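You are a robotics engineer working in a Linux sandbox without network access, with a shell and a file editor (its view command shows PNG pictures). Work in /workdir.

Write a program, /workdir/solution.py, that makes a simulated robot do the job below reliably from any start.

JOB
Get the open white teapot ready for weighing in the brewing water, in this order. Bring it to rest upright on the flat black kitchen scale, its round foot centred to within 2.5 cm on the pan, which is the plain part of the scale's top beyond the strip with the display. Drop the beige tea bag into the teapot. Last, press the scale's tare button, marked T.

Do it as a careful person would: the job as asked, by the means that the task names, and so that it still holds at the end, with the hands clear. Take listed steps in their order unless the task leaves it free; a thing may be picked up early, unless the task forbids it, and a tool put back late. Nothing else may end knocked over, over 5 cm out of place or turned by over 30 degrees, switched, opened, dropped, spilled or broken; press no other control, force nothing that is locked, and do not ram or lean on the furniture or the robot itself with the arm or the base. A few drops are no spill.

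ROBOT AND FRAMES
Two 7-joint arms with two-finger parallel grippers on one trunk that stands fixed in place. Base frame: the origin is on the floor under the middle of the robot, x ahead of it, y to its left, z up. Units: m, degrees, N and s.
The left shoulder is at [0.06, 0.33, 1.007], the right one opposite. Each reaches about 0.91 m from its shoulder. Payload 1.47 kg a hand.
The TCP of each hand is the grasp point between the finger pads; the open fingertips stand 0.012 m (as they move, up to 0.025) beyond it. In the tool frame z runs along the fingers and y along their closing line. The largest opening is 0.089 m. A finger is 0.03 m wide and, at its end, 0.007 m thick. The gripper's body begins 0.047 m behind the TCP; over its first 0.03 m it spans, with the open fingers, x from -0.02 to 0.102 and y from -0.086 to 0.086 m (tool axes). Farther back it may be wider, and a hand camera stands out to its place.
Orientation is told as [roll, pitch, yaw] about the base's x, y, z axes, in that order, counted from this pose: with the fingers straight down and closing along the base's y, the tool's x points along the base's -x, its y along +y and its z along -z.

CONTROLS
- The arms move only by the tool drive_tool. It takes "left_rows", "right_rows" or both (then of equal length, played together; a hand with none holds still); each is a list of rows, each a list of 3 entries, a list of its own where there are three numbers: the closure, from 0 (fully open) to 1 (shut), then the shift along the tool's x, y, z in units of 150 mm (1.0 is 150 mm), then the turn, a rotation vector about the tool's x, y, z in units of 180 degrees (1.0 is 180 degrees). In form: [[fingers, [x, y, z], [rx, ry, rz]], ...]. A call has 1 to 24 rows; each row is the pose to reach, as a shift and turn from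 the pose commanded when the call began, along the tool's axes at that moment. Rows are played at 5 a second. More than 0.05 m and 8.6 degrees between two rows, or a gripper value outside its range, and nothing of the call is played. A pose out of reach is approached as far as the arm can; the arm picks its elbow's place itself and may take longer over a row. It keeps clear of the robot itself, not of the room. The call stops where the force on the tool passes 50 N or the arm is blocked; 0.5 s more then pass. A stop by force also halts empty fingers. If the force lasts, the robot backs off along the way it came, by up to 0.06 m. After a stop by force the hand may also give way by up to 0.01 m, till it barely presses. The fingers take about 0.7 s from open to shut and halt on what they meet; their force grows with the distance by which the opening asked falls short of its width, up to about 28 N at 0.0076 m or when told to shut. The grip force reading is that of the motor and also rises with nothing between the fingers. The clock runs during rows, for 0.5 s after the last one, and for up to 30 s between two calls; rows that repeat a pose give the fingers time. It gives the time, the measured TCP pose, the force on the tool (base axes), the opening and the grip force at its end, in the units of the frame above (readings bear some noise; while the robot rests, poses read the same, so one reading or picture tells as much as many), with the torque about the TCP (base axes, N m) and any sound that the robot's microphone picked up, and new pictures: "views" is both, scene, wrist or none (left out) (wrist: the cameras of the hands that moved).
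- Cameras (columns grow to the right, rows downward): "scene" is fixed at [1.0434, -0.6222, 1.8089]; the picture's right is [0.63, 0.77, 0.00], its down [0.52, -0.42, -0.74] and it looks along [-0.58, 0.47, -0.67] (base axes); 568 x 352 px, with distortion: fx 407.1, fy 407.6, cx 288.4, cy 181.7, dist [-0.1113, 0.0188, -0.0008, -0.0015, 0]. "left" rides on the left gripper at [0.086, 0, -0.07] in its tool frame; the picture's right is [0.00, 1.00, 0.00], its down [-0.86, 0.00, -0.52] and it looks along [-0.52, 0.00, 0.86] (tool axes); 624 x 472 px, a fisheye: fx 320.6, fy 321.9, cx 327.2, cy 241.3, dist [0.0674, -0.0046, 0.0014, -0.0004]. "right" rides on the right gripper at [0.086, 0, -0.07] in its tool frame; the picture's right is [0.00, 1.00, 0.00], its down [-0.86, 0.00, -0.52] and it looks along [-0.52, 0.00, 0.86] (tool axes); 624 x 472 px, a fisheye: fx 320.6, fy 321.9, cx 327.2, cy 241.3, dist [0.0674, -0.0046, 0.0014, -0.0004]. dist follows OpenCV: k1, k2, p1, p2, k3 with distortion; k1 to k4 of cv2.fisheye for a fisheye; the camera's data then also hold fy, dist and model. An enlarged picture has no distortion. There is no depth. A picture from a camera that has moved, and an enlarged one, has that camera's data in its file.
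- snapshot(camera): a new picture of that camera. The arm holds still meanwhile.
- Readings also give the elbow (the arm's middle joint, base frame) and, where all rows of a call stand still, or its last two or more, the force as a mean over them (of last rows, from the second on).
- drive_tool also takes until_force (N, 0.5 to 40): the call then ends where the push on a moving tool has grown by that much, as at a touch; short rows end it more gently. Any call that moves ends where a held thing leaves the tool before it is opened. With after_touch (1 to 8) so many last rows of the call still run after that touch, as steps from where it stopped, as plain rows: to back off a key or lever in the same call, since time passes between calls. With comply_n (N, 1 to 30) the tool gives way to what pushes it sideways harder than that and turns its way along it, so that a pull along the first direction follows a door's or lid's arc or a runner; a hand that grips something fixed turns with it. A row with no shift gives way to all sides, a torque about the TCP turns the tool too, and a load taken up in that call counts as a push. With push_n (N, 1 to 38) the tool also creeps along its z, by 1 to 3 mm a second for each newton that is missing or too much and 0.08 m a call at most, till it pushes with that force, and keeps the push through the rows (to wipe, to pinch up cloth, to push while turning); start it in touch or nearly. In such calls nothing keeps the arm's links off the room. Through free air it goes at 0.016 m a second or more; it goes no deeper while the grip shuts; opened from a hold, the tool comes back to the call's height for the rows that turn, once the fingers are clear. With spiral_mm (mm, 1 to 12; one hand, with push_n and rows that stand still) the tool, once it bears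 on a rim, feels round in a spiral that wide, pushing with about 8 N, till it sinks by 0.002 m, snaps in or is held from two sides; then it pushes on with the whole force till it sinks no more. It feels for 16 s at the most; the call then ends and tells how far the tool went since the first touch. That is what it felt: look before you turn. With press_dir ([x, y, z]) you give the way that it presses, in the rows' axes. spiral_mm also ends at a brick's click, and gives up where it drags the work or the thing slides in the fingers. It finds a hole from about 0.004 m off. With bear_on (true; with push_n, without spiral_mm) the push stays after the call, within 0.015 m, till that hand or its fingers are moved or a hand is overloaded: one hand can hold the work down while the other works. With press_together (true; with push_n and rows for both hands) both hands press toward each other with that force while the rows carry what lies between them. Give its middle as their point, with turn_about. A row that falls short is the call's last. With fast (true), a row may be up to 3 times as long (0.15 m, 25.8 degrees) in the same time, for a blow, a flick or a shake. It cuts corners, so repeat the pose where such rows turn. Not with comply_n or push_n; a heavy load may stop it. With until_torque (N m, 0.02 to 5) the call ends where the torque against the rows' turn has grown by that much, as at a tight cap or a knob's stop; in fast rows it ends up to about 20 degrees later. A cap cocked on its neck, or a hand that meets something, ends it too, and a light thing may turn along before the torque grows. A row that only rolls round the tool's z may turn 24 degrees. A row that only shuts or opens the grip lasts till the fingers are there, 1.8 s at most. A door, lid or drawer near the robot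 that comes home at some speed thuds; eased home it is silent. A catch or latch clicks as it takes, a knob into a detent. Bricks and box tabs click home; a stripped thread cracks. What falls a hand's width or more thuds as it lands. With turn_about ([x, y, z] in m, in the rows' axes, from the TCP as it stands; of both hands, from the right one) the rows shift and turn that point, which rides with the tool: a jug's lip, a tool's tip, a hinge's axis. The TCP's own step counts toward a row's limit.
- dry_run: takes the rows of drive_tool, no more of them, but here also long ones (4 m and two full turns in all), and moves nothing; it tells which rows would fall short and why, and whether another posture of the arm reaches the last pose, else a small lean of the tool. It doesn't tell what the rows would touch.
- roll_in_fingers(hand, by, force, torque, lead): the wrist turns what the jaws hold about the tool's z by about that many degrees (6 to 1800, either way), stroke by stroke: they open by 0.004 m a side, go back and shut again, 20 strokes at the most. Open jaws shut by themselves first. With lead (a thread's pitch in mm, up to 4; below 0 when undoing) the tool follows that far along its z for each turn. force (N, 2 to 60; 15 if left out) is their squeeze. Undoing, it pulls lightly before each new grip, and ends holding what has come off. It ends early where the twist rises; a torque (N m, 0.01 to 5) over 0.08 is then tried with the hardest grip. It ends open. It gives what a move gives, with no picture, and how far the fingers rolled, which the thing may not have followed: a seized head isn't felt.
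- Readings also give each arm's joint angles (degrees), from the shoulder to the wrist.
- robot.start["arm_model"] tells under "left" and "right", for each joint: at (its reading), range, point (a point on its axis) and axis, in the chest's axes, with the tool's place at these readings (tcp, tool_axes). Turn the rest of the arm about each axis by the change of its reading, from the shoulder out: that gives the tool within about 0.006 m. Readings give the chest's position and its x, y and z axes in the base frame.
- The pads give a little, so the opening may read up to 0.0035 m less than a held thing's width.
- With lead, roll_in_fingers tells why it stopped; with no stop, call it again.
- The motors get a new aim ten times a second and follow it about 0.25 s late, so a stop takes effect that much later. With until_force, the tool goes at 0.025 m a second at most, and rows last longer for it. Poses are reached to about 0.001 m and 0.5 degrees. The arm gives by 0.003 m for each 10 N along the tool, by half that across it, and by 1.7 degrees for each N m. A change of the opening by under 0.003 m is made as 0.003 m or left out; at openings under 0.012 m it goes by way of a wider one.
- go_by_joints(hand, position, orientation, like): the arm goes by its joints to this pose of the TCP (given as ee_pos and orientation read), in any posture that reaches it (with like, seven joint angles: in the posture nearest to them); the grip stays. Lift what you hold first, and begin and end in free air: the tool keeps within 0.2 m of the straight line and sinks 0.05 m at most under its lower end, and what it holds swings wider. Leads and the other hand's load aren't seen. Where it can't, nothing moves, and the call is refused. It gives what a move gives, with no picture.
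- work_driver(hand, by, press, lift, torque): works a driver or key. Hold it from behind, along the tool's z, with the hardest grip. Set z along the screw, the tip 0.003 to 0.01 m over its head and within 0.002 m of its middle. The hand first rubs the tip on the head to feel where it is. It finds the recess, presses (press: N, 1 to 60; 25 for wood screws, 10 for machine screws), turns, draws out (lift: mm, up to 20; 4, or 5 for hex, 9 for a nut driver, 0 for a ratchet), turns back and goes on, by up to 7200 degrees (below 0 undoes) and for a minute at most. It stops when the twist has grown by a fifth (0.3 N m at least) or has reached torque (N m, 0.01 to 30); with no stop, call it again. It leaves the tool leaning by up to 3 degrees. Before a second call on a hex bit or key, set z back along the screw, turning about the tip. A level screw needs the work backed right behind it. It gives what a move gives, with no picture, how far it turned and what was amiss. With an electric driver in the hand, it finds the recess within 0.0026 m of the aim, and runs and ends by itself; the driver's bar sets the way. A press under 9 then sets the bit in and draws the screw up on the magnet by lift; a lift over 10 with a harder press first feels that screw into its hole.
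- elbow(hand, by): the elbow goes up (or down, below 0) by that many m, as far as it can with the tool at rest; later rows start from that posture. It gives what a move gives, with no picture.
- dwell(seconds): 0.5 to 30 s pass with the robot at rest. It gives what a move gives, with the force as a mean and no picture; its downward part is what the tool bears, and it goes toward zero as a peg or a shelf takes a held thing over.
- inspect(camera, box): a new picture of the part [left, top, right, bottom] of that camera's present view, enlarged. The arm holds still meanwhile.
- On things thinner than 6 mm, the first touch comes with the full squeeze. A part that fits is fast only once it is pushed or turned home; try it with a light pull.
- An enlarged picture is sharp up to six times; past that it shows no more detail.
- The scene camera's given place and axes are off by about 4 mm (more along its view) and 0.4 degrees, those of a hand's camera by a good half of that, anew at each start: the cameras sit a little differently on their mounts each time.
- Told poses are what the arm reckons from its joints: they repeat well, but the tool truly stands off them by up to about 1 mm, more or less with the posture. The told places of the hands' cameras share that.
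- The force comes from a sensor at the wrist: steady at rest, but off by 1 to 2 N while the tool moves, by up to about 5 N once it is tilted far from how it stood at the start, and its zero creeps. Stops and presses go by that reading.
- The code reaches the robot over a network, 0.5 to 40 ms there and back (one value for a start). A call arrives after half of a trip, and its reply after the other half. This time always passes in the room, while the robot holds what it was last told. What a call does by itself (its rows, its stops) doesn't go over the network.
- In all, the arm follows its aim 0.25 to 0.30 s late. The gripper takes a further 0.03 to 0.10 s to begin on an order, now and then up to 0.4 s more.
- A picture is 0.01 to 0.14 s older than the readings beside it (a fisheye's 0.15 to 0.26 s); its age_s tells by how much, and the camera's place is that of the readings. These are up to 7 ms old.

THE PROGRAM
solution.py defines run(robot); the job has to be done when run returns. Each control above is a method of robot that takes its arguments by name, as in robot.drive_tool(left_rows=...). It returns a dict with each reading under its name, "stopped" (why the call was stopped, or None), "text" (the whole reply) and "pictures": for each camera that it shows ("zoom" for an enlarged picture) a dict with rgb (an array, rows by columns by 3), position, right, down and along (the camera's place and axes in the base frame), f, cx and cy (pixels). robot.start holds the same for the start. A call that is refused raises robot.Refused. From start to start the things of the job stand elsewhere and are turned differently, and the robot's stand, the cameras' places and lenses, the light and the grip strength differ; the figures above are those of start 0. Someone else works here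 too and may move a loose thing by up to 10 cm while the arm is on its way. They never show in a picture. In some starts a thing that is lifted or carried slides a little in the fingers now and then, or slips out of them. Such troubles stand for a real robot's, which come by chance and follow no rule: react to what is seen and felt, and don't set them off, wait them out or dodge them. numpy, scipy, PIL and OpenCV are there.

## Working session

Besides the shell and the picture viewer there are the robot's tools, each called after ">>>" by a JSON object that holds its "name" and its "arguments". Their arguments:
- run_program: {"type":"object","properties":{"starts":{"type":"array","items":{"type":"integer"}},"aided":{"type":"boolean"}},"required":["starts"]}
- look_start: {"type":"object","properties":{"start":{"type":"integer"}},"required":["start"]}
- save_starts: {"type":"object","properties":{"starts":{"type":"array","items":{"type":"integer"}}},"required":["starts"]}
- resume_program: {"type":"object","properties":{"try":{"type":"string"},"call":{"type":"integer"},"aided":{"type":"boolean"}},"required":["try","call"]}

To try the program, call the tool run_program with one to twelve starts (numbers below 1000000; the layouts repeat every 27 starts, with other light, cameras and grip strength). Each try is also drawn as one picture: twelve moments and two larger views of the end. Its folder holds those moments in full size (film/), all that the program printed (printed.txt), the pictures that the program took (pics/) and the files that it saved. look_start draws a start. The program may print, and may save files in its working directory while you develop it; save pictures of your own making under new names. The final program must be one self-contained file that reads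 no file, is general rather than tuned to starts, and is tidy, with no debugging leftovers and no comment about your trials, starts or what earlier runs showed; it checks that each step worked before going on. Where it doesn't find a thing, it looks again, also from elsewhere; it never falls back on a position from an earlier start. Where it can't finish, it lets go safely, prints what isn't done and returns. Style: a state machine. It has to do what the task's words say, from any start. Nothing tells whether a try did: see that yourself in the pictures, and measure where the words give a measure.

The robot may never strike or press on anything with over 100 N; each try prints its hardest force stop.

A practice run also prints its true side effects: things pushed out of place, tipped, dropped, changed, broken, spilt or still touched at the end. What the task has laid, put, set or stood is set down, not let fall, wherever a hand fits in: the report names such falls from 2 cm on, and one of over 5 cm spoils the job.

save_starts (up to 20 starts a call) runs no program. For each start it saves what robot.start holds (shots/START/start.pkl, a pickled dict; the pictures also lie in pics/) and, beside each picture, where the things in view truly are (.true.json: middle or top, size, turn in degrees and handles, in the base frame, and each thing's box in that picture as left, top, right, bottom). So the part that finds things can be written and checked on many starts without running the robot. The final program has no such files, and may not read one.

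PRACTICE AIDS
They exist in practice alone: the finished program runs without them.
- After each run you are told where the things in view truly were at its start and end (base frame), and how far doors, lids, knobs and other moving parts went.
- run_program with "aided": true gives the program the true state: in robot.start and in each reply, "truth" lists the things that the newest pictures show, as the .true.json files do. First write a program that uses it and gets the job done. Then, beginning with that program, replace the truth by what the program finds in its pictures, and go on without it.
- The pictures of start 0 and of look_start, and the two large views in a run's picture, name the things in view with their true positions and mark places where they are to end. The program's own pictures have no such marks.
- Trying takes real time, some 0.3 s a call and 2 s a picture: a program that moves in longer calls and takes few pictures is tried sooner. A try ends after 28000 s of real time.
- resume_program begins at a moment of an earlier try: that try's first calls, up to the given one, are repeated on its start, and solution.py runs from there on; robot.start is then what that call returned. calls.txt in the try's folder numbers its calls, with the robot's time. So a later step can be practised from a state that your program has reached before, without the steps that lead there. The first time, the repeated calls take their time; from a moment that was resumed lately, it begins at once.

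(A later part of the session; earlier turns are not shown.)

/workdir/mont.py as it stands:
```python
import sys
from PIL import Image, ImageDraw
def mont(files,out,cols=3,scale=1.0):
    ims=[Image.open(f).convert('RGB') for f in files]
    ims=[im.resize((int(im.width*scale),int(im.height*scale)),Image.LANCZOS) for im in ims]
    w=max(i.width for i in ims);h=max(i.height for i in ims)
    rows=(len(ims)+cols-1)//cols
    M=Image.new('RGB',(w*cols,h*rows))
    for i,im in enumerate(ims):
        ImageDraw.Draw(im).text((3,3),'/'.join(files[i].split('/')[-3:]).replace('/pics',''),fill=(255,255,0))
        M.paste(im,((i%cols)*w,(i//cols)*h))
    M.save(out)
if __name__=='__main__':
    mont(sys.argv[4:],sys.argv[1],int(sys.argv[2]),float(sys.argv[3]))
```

View /workdir/pics/extra.png

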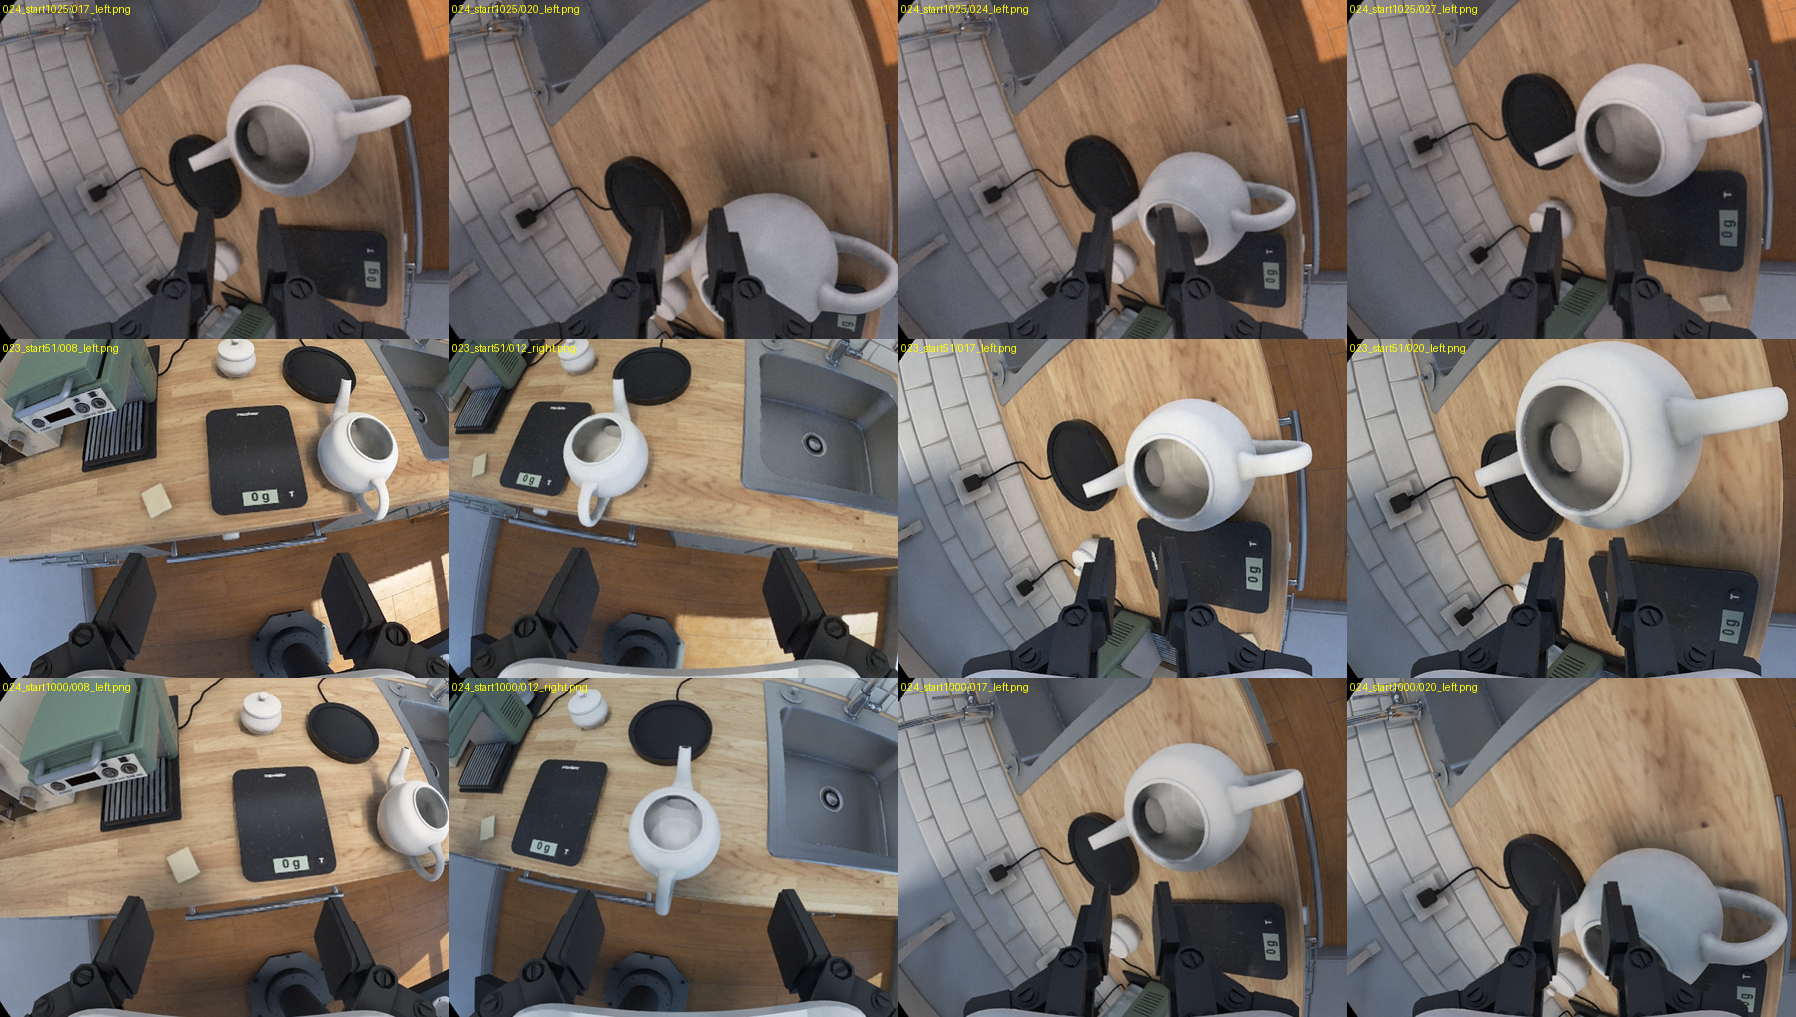

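>>> {"name": "run_program", "arguments": {"starts": [1009,1010,1011,270003,540022,810007,123456,777777,314159,987654,55555,424242]}}

```text
start 1009: the program ran to its end; ended at 123 s after 89 calls; force stops 0; side effects: none; picture: runs/025_start1009/film.png
truly, at the start (base frame, m): teapot middle [0.671, -0.044, 0.969], turned -180.0 degrees; kitchen scale pan top [0.728, 0.179, 0.928], turned -92.0 degrees; tea bag middle [0.65, 0.37, 0.915]; kitchen scale tare button middle [0.622, 0.128, 0.929], slid to -0.0 (shut 0.0, open 0.002)
truly, at the end (base frame, m): teapot middle [0.733, 0.181, 0.987], turned 180.0 degrees; kitchen scale pan top [0.728, 0.179, 0.928], turned -92.0 degrees; tea bag middle [0.72, 0.181, 0.941]; teapot top [0.729, 0.181, 0.936], turned 180.0 degrees; kitchen scale tare button middle [0.622, 0.128, 0.929], slid to -0.0 (shut 0.0, open 0.002); large cup button middle [0.738, 0.394, 1.09], slid to -0.0 (shut 0.0, open 0.002); small cup button middle [0.738, 0.42, 1.09], slid to -0.0 (shut 0.0, open 0.002); kitchen scale middle [0.71, 0.18, 0.919], turned -92.0 degrees; coffee machine lid middle [0.792, 0.45, 1.145], turned to -0.0 degrees (shut 0.0, open 100.0); power button middle [0.738, 0.502, 1.09], slid to -0.0 (shut 0.0, open 0.002); dishwasher program dial middle [0.591, 0.244, 0.777], turned to 0.0 degrees (shut 0.0, open 240.0)
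truly, parts that move: kitchen scale tare button slides from 0 (shut) to 2 (open) mm: -0 at the start, -0 to 1.5 on the way, -0 at the end; large cup button slides from 0 (shut) to 2 (open) mm: -0 at the start, -0 to -0 on the way, -0 at the end; small cup button slides from 0 (shut) to 2 (open) mm: -0 at the start, -0 to -0 on the way, -0 at the end; coffee machine lid turns from 0 (shut) to 100 (open) degrees: -0 at the start, -0 to -0 on the way, -0 at the end; power button slides from 0 (shut) to 2 (open) mm: -0 at the start, -0 to -0 on the way, -0 at the end; dishwasher program dial turns from 0 (shut) to 240 (open) degrees: 0 at the start, 0 to 0 on the way, 0 at the end; microwave power dial turns from 0 (shut) to 180 (open) degrees: 180 at the start, 180 to 180 on the way, 180 at the end; microwave timer dial turns from 0 (shut) to 300 (open) degrees: 0 at the start, 0 to 0 on the way, 0 at the end
Done: teapot centred on the scale; tea bag in the teapot; tare pressed

start 1010: the program ran to its end; ended at 126 s after 89 calls; force stops 0; side effects: none; picture: runs/025_start1010/film.png
truly, at the start (base frame, m): teapot middle [0.668, -0.023, 0.969], turned -180.0 degrees; kitchen scale pan top [0.728, 0.179, 0.928], turned -92.0 degrees; tea bag middle [0.65, 0.37, 0.915]; teapot top [0.664, -0.023, 0.918], turned -180.0 degrees; kitchen scale tare button middle [0.622, 0.128, 0.929], slid to -0.0 (shut 0.0, open 0.002)
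truly, at the end (base frame, m): teapot middle [0.734, 0.178, 0.987], turned 180.0 degrees; kitchen scale pan top [0.728, 0.179, 0.928], turned -92.0 degrees; tea bag middle [0.72, 0.177, 0.941]; teapot top [0.73, 0.178, 0.936], turned 180.0 degrees; kitchen scale tare button middle [0.622, 0.128, 0.929], slid to -0.0 (shut 0.0, open 0.002); large cup button middle [0.738, 0.394, 1.09], slid to -0.0 (shut 0.0, open 0.002); small cup button middle [0.738, 0.42, 1.09], slid to -0.0 (shut 0.0, open 0.002); kitchen scale middle [0.71, 0.18, 0.919], turned -92.0 degrees; coffee machine lid middle [0.792, 0.45, 1.145], turned to -0.0 degrees (shut 0.0, open 100.0); power button middle [0.738, 0.502, 1.09], slid to -0.0 (shut 0.0, open 0.002); dishwasher program dial middle [0.591, 0.244, 0.777], turned to 0.0 degrees (shut 0.0, open 240.0)
truly, parts that move: kitchen scale tare button slides from 0 (shut) to 2 (open) mm: -0 at the start, -0 to 0.9 on the way, -0 at the end; large cup button slides from 0 (shut) to 2 (open) mm: -0 at the start, -0 to -0 on the way, -0 at the end; small cup button slides from 0 (shut) to 2 (open) mm: -0 at the start, -0 to -0 on the way, -0 at the end; coffee machine lid turns from 0 (shut) to 100 (open) degrees: -0 at the start, -0 to -0 on the way, -0 at the end; power button slides from 0 (shut) to 2 (open) mm: -0 at the start, -0 to -0 on the way, -0 at the end; dishwasher program dial turns from 0 (shut) to 240 (open) degrees: 0 at the start, 0 to 0 on the way, 0 at the end; microwave power dial turns from 0 (shut) to 180 (open) degrees: 180 at the start, 180 to 180 on the way, 180 at the end; microwave timer dial turns from 0 (shut) to 300 (open) degrees: 0 at the start, 0 to 0 on the way, 0 at the end
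Done: teapot centred on the scale; tea bag in the teapot; tare pressed

start 1011: the program ran to its end; ended at 131 s after 89 calls; force stops 0; side effects: none; picture: runs/025_start1011/film.png
truly, at the start (base frame, m): teapot middle [0.668, -0.119, 0.969], turned -180.0 degrees; kitchen scale pan top [0.728, 0.179, 0.928], turned -92.0 degrees; tea bag middle [0.65, 0.37, 0.915]; kitchen scale tare button middle [0.622, 0.128, 0.929], slid to -0.0 (shut 0.0, open 0.002)
truly, at the end (base frame, m): teapot middle [0.734, 0.178, 0.987], turned 179.0 degrees; kitchen scale pan top [0.728, 0.179, 0.928], turned -92.0 degrees; tea bag middle [0.721, 0.18, 0.941]; teapot top [0.73, 0.178, 0.936], turned 179.0 degrees; kitchen scale tare button middle [0.622, 0.128, 0.929], slid to -0.0 (shut 0.0, open 0.002); large cup button middle [0.738, 0.394, 1.09], slid to -0.0 (shut 0.0, open 0.002); small cup button middle [0.738, 0.42, 1.09], slid to -0.0 (shut 0.0, open 0.002); kitchen scale middle [0.71, 0.18, 0.919], turned -92.0 degrees; coffee machine lid middle [0.792, 0.45, 1.145], turned to -0.0 degrees (shut 0.0, open 100.0); power button middle [0.738, 0.502, 1.09], slid to -0.0 (shut 0.0, open 0.002); dishwasher program dial middle [0.591, 0.244, 0.777], turned to 0.0 degrees (shut 0.0, open 240.0)
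truly, parts that move: kitchen scale tare button slides from 0 (shut) to 2 (open) mm: -0 at the start, -0 to 1.1 on the way, -0 at the end; large cup button slides from 0 (shut) to 2 (open) mm: -0 at the start, -0 to -0 on the way, -0 at the end; small cup button slides from 0 (shut) to 2 (open) mm: -0 at the start, -0 to -0 on the way, -0 at the end; coffee machine lid turns from 0 (shut) to 100 (open) degrees: -0 at the start, -0 to -0 on the way, -0 at the end; dishwasher program dial turns from 0 (shut) to 240 (open) degrees: 0 at the start, 0 to 0 on the way, 0 at the end; power button slides from 0 (shut) to 2 (open) mm: -0 at the start, -0 to -0 on the way, -0 at the end; microwave power dial turns from 0 (shut) to 180 (open) degrees: 180 at the start, 180 to 180 on the way, 180 at the end; microwave timer dial turns from 0 (shut) to 300 (open) degrees: 0 at the start, 0 to 0 on the way, 0 at the end
Done: teapot centred on the scale; tea bag in the teapot; tare pressed

start 270003: the program ran to its end; ended at 159 s after 114 calls; force stops 0; side effects: none; picture: runs/025_start270003/film.png
truly, at the start (base frame, m): teapot middle [0.72, -0.161, 0.969], turned -180.0 degrees; kitchen scale pan top [0.778, 0.129, 0.928], turned -92.0 degrees; tea bag middle [0.7, 0.32, 0.915]; kitchen scale tare button middle [0.672, 0.078, 0.929], slid to -0.0 (shut 0.0, open 0.002)
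truly, at the end (base frame, m): teapot middle [0.784, 0.128, 0.987], turned 178.0 degrees; kitchen scale pan top [0.778, 0.129, 0.928], turned -92.0 degrees; tea bag middle [0.778, 0.131, 0.941]; teapot top [0.78, 0.128, 0.936], turned 178.0 degrees; kitchen scale tare button middle [0.672, 0.078, 0.929], slid to -0.0 (shut 0.0, open 0.002); large cup button middle [0.788, 0.344, 1.09], slid to -0.0 (shut 0.0, open 0.002); small cup button middle [0.788, 0.37, 1.09], slid to -0.0 (shut 0.0, open 0.002); power button middle [0.788, 0.452, 1.09], slid to -0.0 (shut 0.0, open 0.002); coffee machine lid middle [0.842, 0.4, 1.145], turned to -0.0 degrees (shut 0.0, open 100.0); kitchen scale middle [0.76, 0.13, 0.919], turned -92.0 degrees; dishwasher program dial middle [0.641, 0.194, 0.777], turned to 0.0 degrees (shut 0.0, open 240.0)
truly, parts that move: kitchen scale tare button slides from 0 (shut) to 2 (open) mm: -0 at the start, -0 to 0.6 on the way, -0 at the end; large cup button slides from 0 (shut) to 2 (open) mm: -0 at the start, -0 to -0 on the way, -0 at the end; small cup button slides from 0 (shut) to 2 (open) mm: -0 at the start, -0 to -0 on the way, -0 at the end; power button slides from 0 (shut) to 2 (open) mm: -0 at the start, -0 to -0 on the way, -0 at the end; coffee machine lid turns from 0 (shut) to 100 (open) degrees: -0 at the start, -0 to -0 on the way, -0 at the end; dishwasher program dial turns from 0 (shut) to 240 (open) degrees: 0 at the start, 0 to 0 on the way, 0 at the end; microwave power dial turns from 0 (shut) to 180 (open) degrees: 180 at the start, 180 to 180 on the way, 180 at the end; microwave timer dial turns from 0 (shut) to 300 (open) degrees: 0 at the start, 0 to 0 on the way, 0 at the end
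Done: teapot centred on the scale; tea bag in the teapot; tare pressed

start 540022: the program ran to its end; ended at 176 s after 121 calls; force stops 0; side effects: none; picture: runs/025_start540022/film.png
truly, at the start (base frame, m): teapot middle [0.725, -0.212, 0.969], turned -180.0 degrees; kitchen scale pan top [0.778, 0.129, 0.928], turned -92.0 degrees; tea bag middle [0.7, 0.32, 0.915]; teapot top [0.721, -0.212, 0.918], turned -180.0 degrees
truly, at the end (base frame, m): teapot middle [0.781, 0.132, 0.987], turned 178.0 degrees; kitchen scale pan top [0.778, 0.129, 0.928], turned -92.0 degrees; tea bag middle [0.769, 0.143, 0.941]; teapot top [0.778, 0.132, 0.936], turned 178.0 degrees; kitchen scale tare button middle [0.672, 0.078, 0.929], slid to -0.0 (shut 0.0, open 0.002); large cup button middle [0.788, 0.344, 1.09], slid to -0.0 (shut 0.0, open 0.002); small cup button middle [0.788, 0.37, 1.09], slid to -0.0 (shut 0.0, open 0.002); power button middle [0.788, 0.452, 1.09], slid to -0.0 (shut 0.0, open 0.002); coffee machine lid middle [0.842, 0.4, 1.145], turned to -0.0 degrees (shut 0.0, open 100.0); kitchen scale middle [0.76, 0.13, 0.919], turned -92.0 degrees; dishwasher program dial middle [0.641, 0.194, 0.777], turned to 0.0 degrees (shut 0.0, open 240.0)
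truly, parts that move: large cup button slides from 0 (shut) to 2 (open) mm: -0 at the start, -0 to -0 on the way, -0 at the end; small cup button slides from 0 (shut) to 2 (open) mm: -0 at the start, -0 to -0 on the way, -0 at the end; power button slides from 0 (shut) to 2 (open) mm: -0 at the start, -0 to -0 on the way, -0 at the end; coffee machine lid turns from 0 (shut) to 100 (open) degrees: -0 at the start, -0 to -0 on the way, -0 at the end; dishwasher program dial turns from 0 (shut) to 240 (open) degrees: 0 at the start, 0 to 0 on the way, 0 at the end; kitchen scale tare button slides from 0 (shut) to 2 (open) mm: -0 at the start, -0 to 1.4 on the way, -0 at the end; microwave power dial turns from 0 (shut) to 180 (open) degrees: 180 at the start, 180 to 180 on the way, 180 at the end; microwave timer dial turns from 0 (shut) to 300 (open) degrees: 0 at the start, 0 to 0 on the way, 0 at the end
Done: teapot centred on the scale; tea bag in the teapot; tare pressed

start 810007: the program ran to its end; ended at 162 s after 114 calls; force stops 0; side effects: none; picture: runs/025_start810007/film.png
truly, at the start (base frame, m): teapot middle [0.669, -0.175, 0.969], turned -180.0 degrees; kitchen scale pan top [0.728, 0.179, 0.928], turned -92.0 degrees; tea bag middle [0.65, 0.37, 0.915]; teapot top [0.665, -0.175, 0.918], turned -180.0 degrees; kitchen scale tare button middle [0.622, 0.128, 0.929], slid to -0.0 (shut 0.0, open 0.002)
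truly, at the end (base frame, m): teapot middle [0.732, 0.179, 0.987], turned 180.0 degrees; kitchen scale pan top [0.728, 0.179, 0.928], turned -92.0 degrees; tea bag middle [0.721, 0.179, 0.941]; teapot top [0.729, 0.179, 0.936], turned 180.0 degrees; kitchen scale tare button middle [0.622, 0.128, 0.929], slid to -0.0 (shut 0.0, open 0.002); large cup button middle [0.738, 0.394, 1.09], slid to -0.0 (shut 0.0, open 0.002); small cup button middle [0.738, 0.42, 1.09], slid to -0.0 (shut 0.0, open 0.002); kitchen scale middle [0.71, 0.18, 0.919], turned -92.0 degrees; coffee machine lid middle [0.792, 0.45, 1.145], turned to -0.0 degrees (shut 0.0, open 100.0); power button middle [0.738, 0.502, 1.09], slid to -0.0 (shut 0.0, open 0.002); dishwasher program dial middle [0.591, 0.244, 0.777], turned to 0.0 degrees (shut 0.0, open 240.0)
truly, parts that move: kitchen scale tare button slides from 0 (shut) to 2 (open) mm: -0 at the start, -0 to 1 on the way, -0 at the end; large cup button slides from 0 (shut) to 2 (open) mm: -0 at the start, -0 to -0 on the way, -0 at the end; small cup button slides from 0 (shut) to 2 (open) mm: -0 at the start, -0 to -0 on the way, -0 at the end; coffee machine lid turns from 0 (shut) to 100 (open) degrees: -0 at the start, -0 to -0 on the way, -0 at the end; power button slides from 0 (shut) to 2 (open) mm: -0 at the start, -0 to -0 on the way, -0 at the end; dishwasher program dial turns from 0 (shut) to 240 (open) degrees: 0 at the start, 0 to 0 on the way, 0 at the end; microwave power dial turns from 0 (shut) to 180 (open) degrees: 180 at the start, 180 to 180 on the way, 180 at the end; microwave timer dial turns from 0 (shut) to 300 (open) degrees: 0 at the start, 0 to 0 on the way, 0 at the end
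Done: teapot centred on the scale; tea bag in the teapot; tare pressed

start 123456: the program ran to its end; ended at 175 s after 122 calls; force stops 0; side effects: none; picture: runs/025_start123456/film.png
truly, at the start (base frame, m): teapot middle [0.668, -0.119, 0.969], turned -180.0 degrees; kitchen scale pan top [0.728, 0.179, 0.928], turned -92.0 degrees; tea bag middle [0.65, 0.37, 0.915]; kitchen scale tare button middle [0.622, 0.128, 0.929], slid to -0.0 (shut 0.0, open 0.002)
truly, at the end (base frame, m): teapot middle [0.728, 0.179, 0.987], turned 173.0 degrees; kitchen scale pan top [0.728, 0.18, 0.928], turned -92.0 degrees; tea bag middle [0.714, 0.178, 0.941]; teapot top [0.724, 0.18, 0.936], turned 173.0 degrees; kitchen scale tare button middle [0.622, 0.129, 0.929], slid to -0.0 (shut 0.0, open 0.002); large cup button middle [0.738, 0.394, 1.09], slid to -0.0 (shut 0.0, open 0.002); small cup button middle [0.738, 0.42, 1.09], slid to -0.0 (shut 0.0, open 0.002); kitchen scale middle [0.71, 0.181, 0.919], turned -92.0 degrees; coffee machine lid middle [0.792, 0.45, 1.145], turned to -0.0 degrees (shut 0.0, open 100.0); power button middle [0.738, 0.502, 1.09], slid to -0.0 (shut 0.0, open 0.002); dishwasher program dial middle [0.591, 0.244, 0.777], turned to 0.0 degrees (shut 0.0, open 240.0)
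truly, parts that move: kitchen scale tare button slides from 0 (shut) to 2 (open) mm: -0 at the start, -0 to 1.3 on the way, -0 at the end; large cup button slides from 0 (shut) to 2 (open) mm: -0 at the start, -0 to -0 on the way, -0 at the end; small cup button slides from 0 (shut) to 2 (open) mm: -0 at the start, -0 to -0 on the way, -0 at the end; coffee machine lid turns from 0 (shut) to 100 (open) degrees: -0 at the start, -0 to -0 on the way, -0 at the end; power button slides from 0 (shut) to 2 (open) mm: -0 at the start, -0 to -0 on the way, -0 at the end; dishwasher program dial turns from 0 (shut) to 240 (open) degrees: 0 at the start, 0 to 0 on the way, 0 at the end; microwave power dial turns from 0 (shut) to 180 (open) degrees: 180 at the start, 180 to 180 on the way, 180 at the end; microwave timer dial turns from 0 (shut) to 300 (open) degrees: 0 at the start, 0 to 0 on the way, 0 at the end
Done: teapot centred on the scale; tea bag in the teapot; tare pressed

start 777777: the program ran to its end; ended at 185 s after 129 calls; force stops 0; side effects: none; picture: runs/025_start777777/film.png
truly, at the start (base frame, m): teapot middle [0.67, -0.058, 0.969], turned -180.0 degrees; kitchen scale pan top [0.728, 0.179, 0.928], turned -92.0 degrees; tea bag middle [0.65, 0.37, 0.915]; kitchen scale tare button middle [0.622, 0.128, 0.929], slid to -0.0 (shut 0.0, open 0.002)
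truly, at the end (base frame, m): teapot middle [0.732, 0.178, 0.987], turned -180.0 degrees; kitchen scale pan top [0.728, 0.179, 0.928], turned -92.0 degrees; tea bag middle [0.723, 0.178, 0.941]; teapot top [0.728, 0.178, 0.936], turned -180.0 degrees; kitchen scale tare button middle [0.622, 0.128, 0.929], slid to -0.0 (shut 0.0, open 0.002); large cup button middle [0.738, 0.394, 1.09], slid to -0.0 (shut 0.0, open 0.002); small cup button middle [0.738, 0.42, 1.09], slid to -0.0 (shut 0.0, open 0.002); kitchen scale middle [0.71, 0.18, 0.919], turned -92.0 degrees; coffee machine lid middle [0.792, 0.45, 1.145], turned to -0.0 degrees (shut 0.0, open 100.0); power button middle [0.738, 0.502, 1.09], slid to -0.0 (shut 0.0, open 0.002); dishwasher program dial middle [0.591, 0.244, 0.777], turned to 0.0 degrees (shut 0.0, open 240.0)
truly, parts that move: kitchen scale tare button slides from 0 (shut) to 2 (open) mm: -0 at the start, -0 to 0.7 on the way, -0 at the end; large cup button slides from 0 (shut) to 2 (open) mm: -0 at the start, -0 to -0 on the way, -0 at the end; small cup button slides from 0 (shut) to 2 (open) mm: -0 at the start, -0 to -0 on the way, -0 at the end; coffee machine lid turns from 0 (shut) to 100 (open) degrees: -0 at the start, -0 to -0 on the way, -0 at the end; dishwasher program dial turns from 0 (shut) to 240 (open) degrees: 0 at the start, 0 to 0 on the way, 0 at the end; power button slides from 0 (shut) to 2 (open) mm: -0 at the start, -0 to -0 on the way, -0 at the end; microwave power dial turns from 0 (shut) to 180 (open) degrees: 180 at the start, 180 to 180 on the way, 180 at the end; microwave timer dial turns from 0 (shut) to 300 (open) degrees: 0 at the start, 0 to 0 on the way, 0 at the end
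Trouble in carry_pot: the teapot doesn't hang in the fingers
Done: teapot centred on the scale; tea bag in the teapot; tare pressed

start 314159: the program ran to its end; ended at 125 s after 89 calls; force stops 0; side effects: none; picture: runs/025_start314159/film.png
truly, at the start (base frame, m): teapot middle [0.669, -0.049, 0.969], turned -180.0 degrees; kitchen scale pan top [0.728, 0.179, 0.928], turned -92.0 degrees; tea bag middle [0.65, 0.37, 0.915]; kitchen scale tare button middle [0.622, 0.128, 0.929], slid to -0.0 (shut 0.0, open 0.002)
truly, at the end (base frame, m): teapot middle [0.734, 0.178, 0.987], turned 178.0 degrees; kitchen scale pan top [0.728, 0.179, 0.928], turned -92.0 degrees; tea bag middle [0.724, 0.18, 0.941]; teapot top [0.731, 0.178, 0.936], turned 178.0 degrees; kitchen scale tare button middle [0.622, 0.128, 0.929], slid to -0.0 (shut 0.0, open 0.002); large cup button middle [0.738, 0.394, 1.09], slid to -0.0 (shut 0.0, open 0.002); small cup button middle [0.738, 0.42, 1.09], slid to -0.0 (shut 0.0, open 0.002); kitchen scale middle [0.71, 0.18, 0.919], turned -92.0 degrees; coffee machine lid middle [0.792, 0.45, 1.145], turned to -0.0 degrees (shut 0.0, open 100.0); power button middle [0.738, 0.502, 1.09], slid to -0.0 (shut 0.0, open 0.002); dishwasher program dial middle [0.591, 0.244, 0.777], turned to 0.0 degrees (shut 0.0, open 240.0)
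truly, parts that move: kitchen scale tare button slides from 0 (shut) to 2 (open) mm: -0 at the start, -0 to 1.1 on the way, -0 at the end; large cup button slides from 0 (shut) to 2 (open) mm: -0 at the start, -0 to -0 on the way, -0 at the end; small cup button slides from 0 (shut) to 2 (open) mm: -0 at the start, -0 to -0 on the way, -0 at the end; coffee machine lid turns from 0 (shut) to 100 (open) degrees: -0 at the start, -0 to -0 on the way, -0 at the end; power button slides from 0 (shut) to 2 (open) mm: -0 at the start, -0 to -0 on the way, -0 at the end; dishwasher program dial turns from 0 (shut) to 240 (open) degrees: 0 at the start, 0 to 0 on the way, 0 at the end; microwave power dial turns from 0 (shut) to 180 (open) degrees: 180 at the start, 180 to 180 on the way, 180 at the end; microwave timer dial turns from 0 (shut) to 300 (open) degrees: 0 at the start, 0 to 0 on the way, 0 at the end
Done: teapot centred on the scale; tea bag in the teapot; tare pressed

start 987654: the program ran to its end; ended at 127 s after 89 calls; force stops 0; side effects: none; picture: runs/025_start987654/film.png
truly, at the start (base frame, m): teapot middle [0.622, -0.151, 0.969], turned -180.0 degrees; kitchen scale pan top [0.678, 0.13, 0.928], turned -92.0 degrees; tea bag middle [0.6, 0.32, 0.915]; kitchen scale tare button middle [0.572, 0.078, 0.929], slid to -0.0 (shut 0.0, open 0.002)
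truly, at the end (base frame, m): teapot middle [0.685, 0.127, 0.987], turned -180.0 degrees; kitchen scale pan top [0.678, 0.13, 0.928], turned -92.0 degrees; tea bag middle [0.672, 0.131, 0.941]; teapot top [0.682, 0.127, 0.936], turned -180.0 degrees; kitchen scale tare button middle [0.572, 0.078, 0.929], slid to -0.0 (shut 0.0, open 0.002); large cup button middle [0.688, 0.344, 1.09], slid to -0.0 (shut 0.0, open 0.002); small cup button middle [0.688, 0.37, 1.09], slid to -0.0 (shut 0.0, open 0.002); coffee machine lid middle [0.742, 0.4, 1.145], turned to -0.0 degrees (shut 0.0, open 100.0); power button middle [0.688, 0.452, 1.09], slid to -0.0 (shut 0.0, open 0.002); kitchen scale middle [0.66, 0.13, 0.919], turned -92.0 degrees; drip tray middle [0.754, 0.4, 0.936], turned -90.0 degrees; pod coffee machine middle [0.862, 0.4, 1.029], turned -90.0 degrees
truly, parts that move: kitchen scale tare button slides from 0 (shut) to 2 (open) mm: -0 at the start, -0 to 0.8 on the way, -0 at the end; large cup button slides from 0 (shut) to 2 (open) mm: -0 at the start, -0 to -0 on the way, -0 at the end; small cup button slides from 0 (shut) to 2 (open) mm: -0 at the start, -0 to -0 on the way, -0 at the end; coffee machine lid turns from 0 (shut) to 100 (open) degrees: -0 at the start, -0 to -0 on the way, -0 at the end; power button slides from 0 (shut) to 2 (open) mm: -0 at the start, -0 to -0 on the way, -0 at the end; dishwasher program dial turns from 0 (shut) to 240 (open) degrees: 0 at the start, 0 to 0 on the way, 0 at the end; microwave power dial turns from 0 (shut) to 180 (open) degrees: 180 at the start, 180 to 180 on the way, 180 at the end; microwave timer dial turns from 0 (shut) to 300 (open) degrees: 0 at the start, 0 to 0 on the way, 0 at the end
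Done: teapot centred on the scale; tea bag in the teapot; tare pressed

start 55555: the program ran to its end; ended at 126 s after 89 calls; force stops 0; side effects: none; picture: runs/025_start55555/film.png
truly, at the start (base frame, m): teapot middle [0.676, -0.017, 0.969], turned -180.0 degrees; kitchen scale pan top [0.728, 0.18, 0.928], turned -92.0 degrees; tea bag middle [0.65, 0.37, 0.915]; kitchen scale tare button middle [0.622, 0.128, 0.929], slid to -0.0 (shut 0.0, open 0.002)
truly, at the end (base frame, m): teapot middle [0.732, 0.179, 0.987], turned -180.0 degrees; kitchen scale pan top [0.728, 0.18, 0.928], turned -92.0 degrees; tea bag middle [0.722, 0.18, 0.941]; teapot top [0.729, 0.179, 0.936], turned -180.0 degrees; kitchen scale tare button middle [0.622, 0.128, 0.929], slid to -0.0 (shut 0.0, open 0.002); large cup button middle [0.738, 0.394, 1.09], slid to -0.0 (shut 0.0, open 0.002); small cup button middle [0.738, 0.42, 1.09], slid to -0.0 (shut 0.0, open 0.002); kitchen scale middle [0.71, 0.18, 0.919], turned -92.0 degrees; coffee machine lid middle [0.792, 0.45, 1.145], turned to -0.0 degrees (shut 0.0, open 100.0); power button middle [0.738, 0.502, 1.09], slid to -0.0 (shut 0.0, open 0.002); dishwasher program dial middle [0.591, 0.244, 0.777], turned to 0.0 degrees (shut 0.0, open 240.0)
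truly, parts that move: kitchen scale tare button slides from 0 (shut) to 2 (open) mm: -0 at the start, -0 to 0.8 on the way, -0 at the end; large cup button slides from 0 (shut) to 2 (open) mm: -0 at the start, -0 to -0 on the way, -0 at the end; small cup button slides from 0 (shut) to 2 (open) mm: -0 at the start, -0 to -0 on the way, -0 at the end; coffee machine lid turns from 0 (shut) to 100 (open) degrees: -0 at the start, -0 to -0 on the way, -0 at the end; power button slides from 0 (shut) to 2 (open) mm: -0 at the start, -0 to -0 on the way, -0 at the end; dishwasher program dial turns from 0 (shut) to 240 (open) degrees: 0 at the start, 0 to 0 on the way, 0 at the end; microwave power dial turns from 0 (shut) to 180 (open) degrees: 180 at the start, 180 to 180 on the way, 180 at the end; microwave timer dial turns from 0 (shut) to 300 (open) degrees: 0 at the start, 0 to 0 on the way, 0 at the end
Done: teapot centred on the scale; tea bag in the teapot; tare pressed

start 424242: the program ran to its end; ended at 128 s after 89 calls; force stops 0; side effects: none; picture: runs/025_start424242/film.png
truly, at the start (base frame, m): teapot middle [0.668, -0.05, 0.969], turned -180.0 degrees; kitchen scale pan top [0.728, 0.18, 0.928], turned -92.0 degrees; tea bag middle [0.65, 0.37, 0.915]; kitchen scale tare button middle [0.622, 0.128, 0.929], slid to -0.0 (shut 0.0, open 0.002)
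truly, at the end (base frame, m): teapot middle [0.732, 0.18, 0.987], turned 180.0 degrees; kitchen scale pan top [0.728, 0.18, 0.928], turned -92.0 degrees; tea bag middle [0.721, 0.181, 0.941]; teapot top [0.729, 0.18, 0.936], turned 180.0 degrees; kitchen scale tare button middle [0.622, 0.128, 0.929], slid to -0.0 (shut 0.0, open 0.002); large cup button middle [0.738, 0.394, 1.09], slid to -0.0 (shut 0.0, open 0.002); small cup button middle [0.738, 0.42, 1.09], slid to -0.0 (shut 0.0, open 0.002); kitchen scale middle [0.71, 0.18, 0.919], turned -92.0 degrees; coffee machine lid middle [0.792, 0.45, 1.145], turned to -0.0 degrees (shut 0.0, open 100.0); power button middle [0.738, 0.502, 1.09], slid to -0.0 (shut 0.0, open 0.002); dishwasher program dial middle [0.591, 0.244, 0.777], turned to 0.0 degrees (shut 0.0, open 240.0)
truly, parts that move: kitchen scale tare button slides from 0 (shut) to 2 (open) mm: -0 at the start, -0 to 1.5 on the way, -0 at the end; large cup button slides from 0 (shut) to 2 (open) mm: -0 at the start, -0 to -0 on the way, -0 at the end; small cup button slides from 0 (shut) to 2 (open) mm: -0 at the start, -0 to -0 on the way, -0 at the end; coffee machine lid turns from 0 (shut) to 100 (open) degrees: -0 at the start, -0 to -0 on the way, -0 at the end; power button slides from 0 (shut) to 2 (open) mm: -0 at the start, -0 to -0 on the way, -0 at the end; dishwasher program dial turns from 0 (shut) to 240 (open) degrees: 0 at the start, 0 to 0 on the way, 0 at the end; microwave power dial turns from 0 (shut) to 180 (open) degrees: 180 at the start, 180 to 180 on the way, 180 at the end; microwave timer dial turns from 0 (shut) to 300 (open) degrees: 0 at the start, 0 to 0 on the way, 0 at the end
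Done: teapot centred on the scale; tea bag in the teapot; tare pressed
```

```bash
cd /workdir && cmp solution.py runs/025_start424242/solution.py && cmp solution.py runs/023_start40/solution.py && echo same-file && grep -c -i "debug\|hook" solution.py; python - <<'E'
import glob,sys,os
sys.path.insert(0,'/workdir')
from mont import mont
from PIL import Image, ImageDraw
for r in ('025_start123456','025_start777777'):
    p=sorted(glob.glob(f'runs/{r}/pics/*.png'))
    print(r,[os.path.basename(x)[:-4] for x in p])
    print(';'.join(l.strip() for l in open(f'runs/{r}/calls.txt').readlines()[10:72]))
    mont(p[5:17],f'pics/{r}_seq.png',4,0.6)
ims=[]
for r in sorted(glob.glob('runs/024_*')+glob.glob('runs/025_*')):
    b=Image.open(sorted(glob.glob(r+'/pics/*.png'))[-1]).convert('RGB').crop((170,60,480,330)).resize((230,200),Image.LANCZOS)
    ImageDraw.Draw(b).text((3,3),r.split('start')[1],fill=(255,0,0)); ims.append(b)
M=Image.new('RGB',(230*8,200*3))
for i,m in enumerate(ims): M.paste(m,((i%8)*230,(i//8)*200))
M.save('pics/ends2425.png')
E
```

```text
same-file
0
025_start123456 ['000_left', '000_right', '000_scene', '008_left', '012_right', '017_left', '021_left', '027_right', '031_right', '040_right', '044_right', '059_left', '062_left', '071_left', '074_left', '079_right', '081_left', '093_left', '097_left', '101_left', '105_left', '114_left', '117_left', '128_left', '134_right', '143_right']
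11 16.4 s drive_tool;12 20.2 s drive_tool;13 21.3 s dwell;14 21.3 s snapshot;15 24.6 s drive_tool;16 25.7 s dwell;17 25.7 s snapshot;18 27.9 s drive_tool;19 32.2 s drive_tool;20 36.0 s drive_tool;21 37.1 s dwell;22 37.1 s snapshot;23 39.9 s drive_tool;24 41.0 s dwell;25 41.0 s snapshot;26 43.2 s drive_tool;27 45.9 s drive_tool;28 47.1 s drive_tool;29 48.8 s drive_tool;30 50.1 s drive_tool;31 51.2 s dwell;32 51.2 s snapshot;33 52.1 s drive_tool;34 54.0 s drive_tool;35 55.1 s dwell;36 55.1 s snapshot;37 55.9 s drive_tool;38 58.2 s drive_tool;39 59.5 s drive_tool;40 61.1 s drive_tool;41 63.2 s drive_tool;42 64.3 s drive_tool;43 65.1 s drive_tool;44 68.6 s drive_tool;45 72.6 s drive_tool;46 73.7 s dwell;47 73.7 s snapshot;48 75.1 s drive_tool;49 76.2 s dwell;50 76.2 s snapshot;51 78.3 s drive_tool;52 81.1 s drive_tool;53 83.0 s drive_tool;54 84.8 s drive_tool;55 86.1 s drive_tool;56 87.2 s dwell;57 87.2 s snapshot;58 88.2 s drive_tool;59 89.3 s dwell;60 89.4 s snapshot;61 90.8 s drive_tool;62 93.2 s drive_tool;63 94.3 s dwell;64 94.3 s snapshot;65 95.4 s dwell;66 95.4 s snapshot;67 96.7 s drive_tool;68 99.0 s drive_tool;69 100.4 s drive_tool;70 101.9 s drive_tool;71 103.9 s drive_tool;72 104.8 s drive_tool
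025_start777777 ['000_left', '000_right', '000_scene', '008_left', '012_right', '017_left', '021_left', '027_right', '031_right', '040_right', '044_right', '058_left', '062_right', '067_left', '070_left', '079_left', '082_left', '087_right', '089_left', '102_left', '105_left', '110_left', '114_left', '123_left', '126_left', '137_left', '143_right', '152_right']
11 16.7 s drive_tool;12 20.3 s drive_tool;13 21.4 s dwell;14 21.4 s snapshot;15 24.8 s drive_tool;16 25.9 s dwell;17 25.9 s snapshot;18 28.8 s drive_tool;19 32.2 s drive_tool;20 35.7 s drive_tool;21 36.9 s dwell;22 36.9 s snapshot;23 39.3 s drive_tool;24 40.5 s dwell;25 40.5 s snapshot;26 42.5 s drive_tool;27 45.3 s drive_tool;28 46.5 s drive_tool;29 48.2 s drive_tool;30 49.5 s drive_tool;31 50.6 s dwell;32 50.7 s snapshot;33 52.1 s drive_tool;34 53.8 s drive_tool;35 54.9 s dwell;36 55.0 s snapshot;37 56.1 s dwell;38 58.3 s drive_tool;39 59.9 s drive_tool;40 61.8 s drive_tool;41 62.8 s drive_tool;42 63.5 s drive_tool;43 66.3 s drive_tool;44 67.8 s drive_tool;45 69.4 s drive_tool;46 70.5 s dwell;47 70.5 s snapshot;48 73.8 s drive_tool;49 74.9 s dwell;50 75.0 s snapshot;51 77.1 s drive_tool;52 80.7 s drive_tool;53 81.8 s dwell;54 81.8 s snapshot;55 83.1 s drive_tool;56 84.2 s dwell;57 84.3 s snapshot;58 86.6 s drive_tool;59 89.3 s drive_tool;60 90.5 s drive_tool;61 92.3 s drive_tool;62 93.4 s drive_tool;63 94.5 s dwell;64 94.6 s snapshot;65 95.6 s drive_tool;66 96.8 s dwell;67 96.8 s snapshot;68 98.2 s drive_tool;69 100.7 s drive_tool;70 101.8 s dwell;71 101.9 s snapshot;72 103.1 s dwell
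```

View /workdir/pics/025_start123456_seq.png

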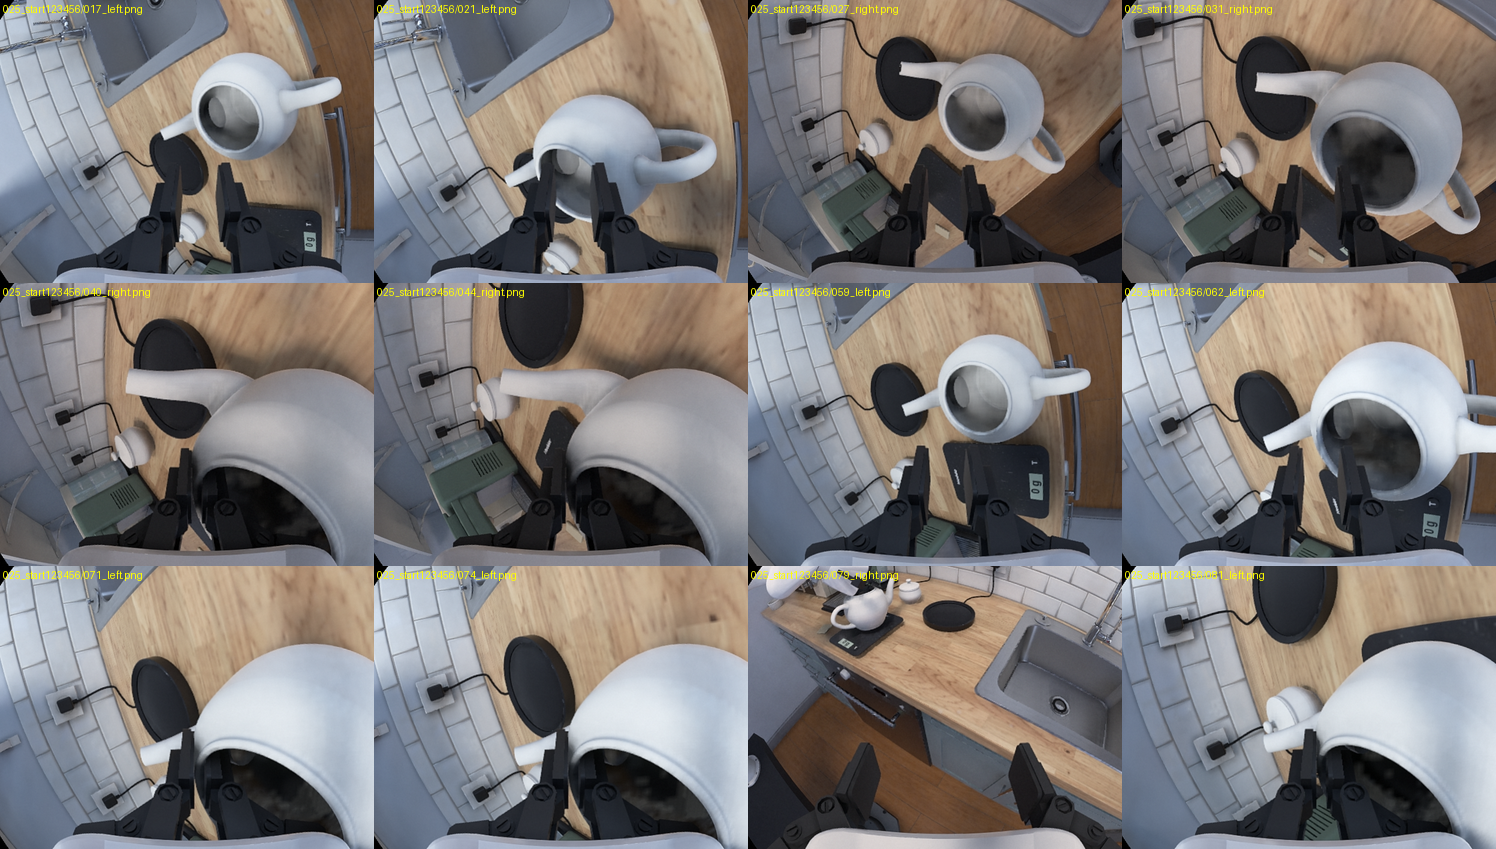

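View /workdir/pics/025_start777777_seq.png

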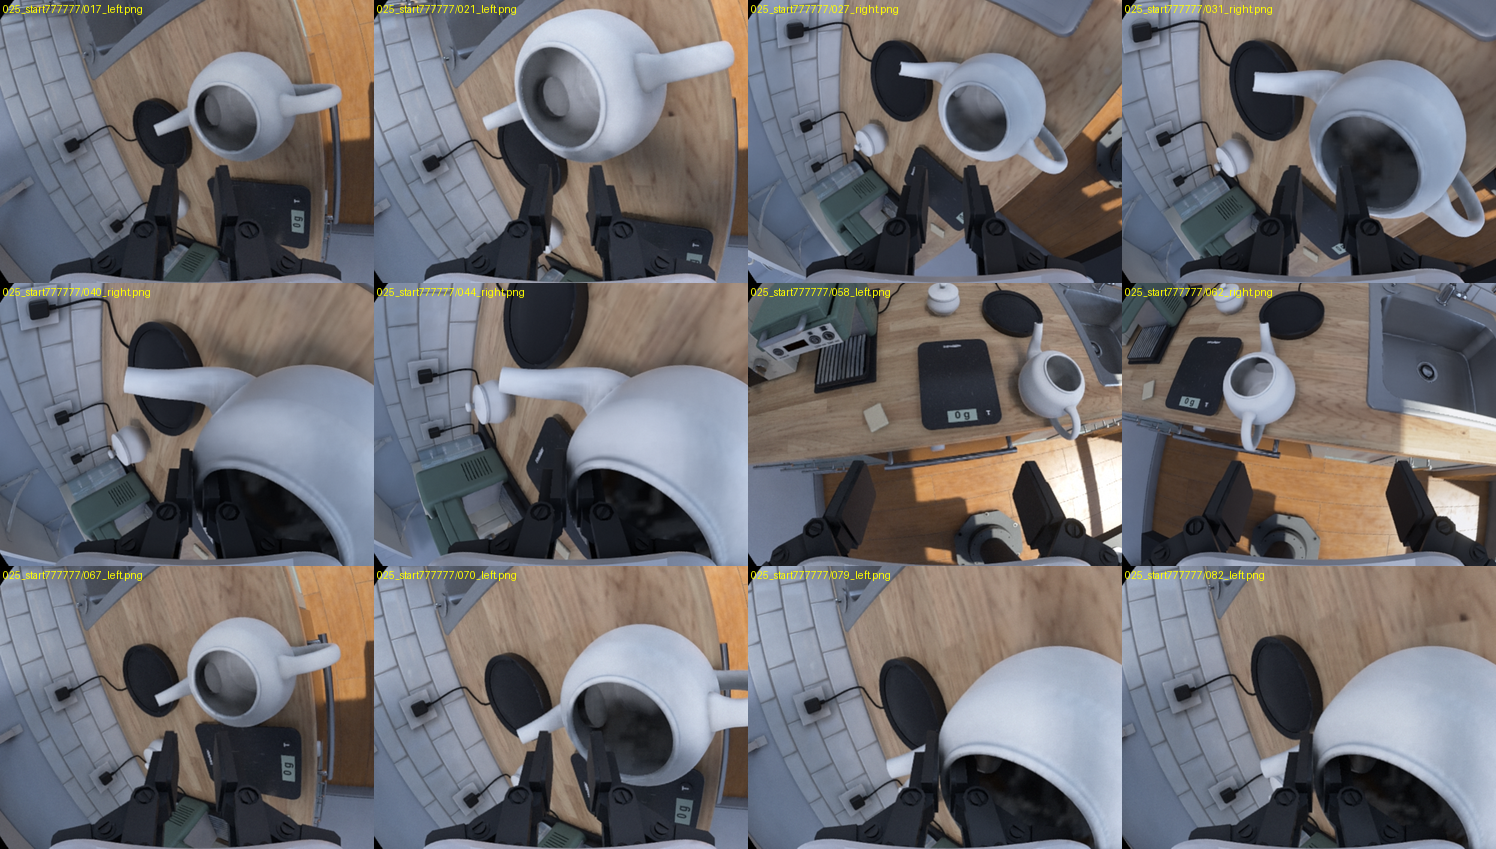

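View /workdir/pics/ends2425.png

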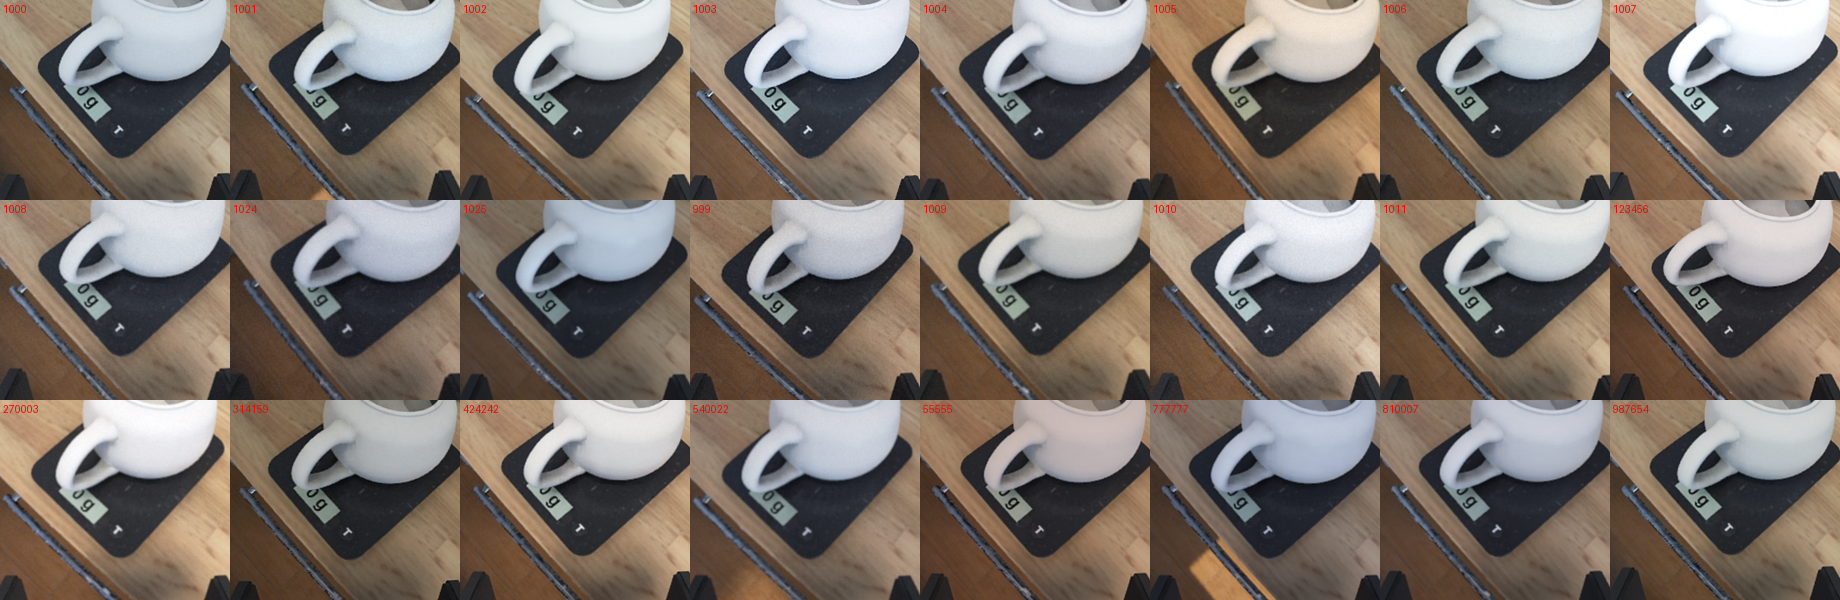

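```bash
cd /workdir && cp solution.py dev/final_solution.py && cat > solution.py <<'E'
def run(robot):
    def show(tag, r):
        print(tag, r["t"], {k: r[k] for k in r if any(w in k for w in ("contact_force", "mean force", "gripper_width", "grasp_force", "ee_pos", "heard"))})
    show("resumed", robot.start)
    for _ in range(3):
        show("dwell", robot.dwell(seconds=0.5))
    for hand in ("right", "left"):
        robot.snapshot(camera=hand)
E
```

```text
(no output)
```

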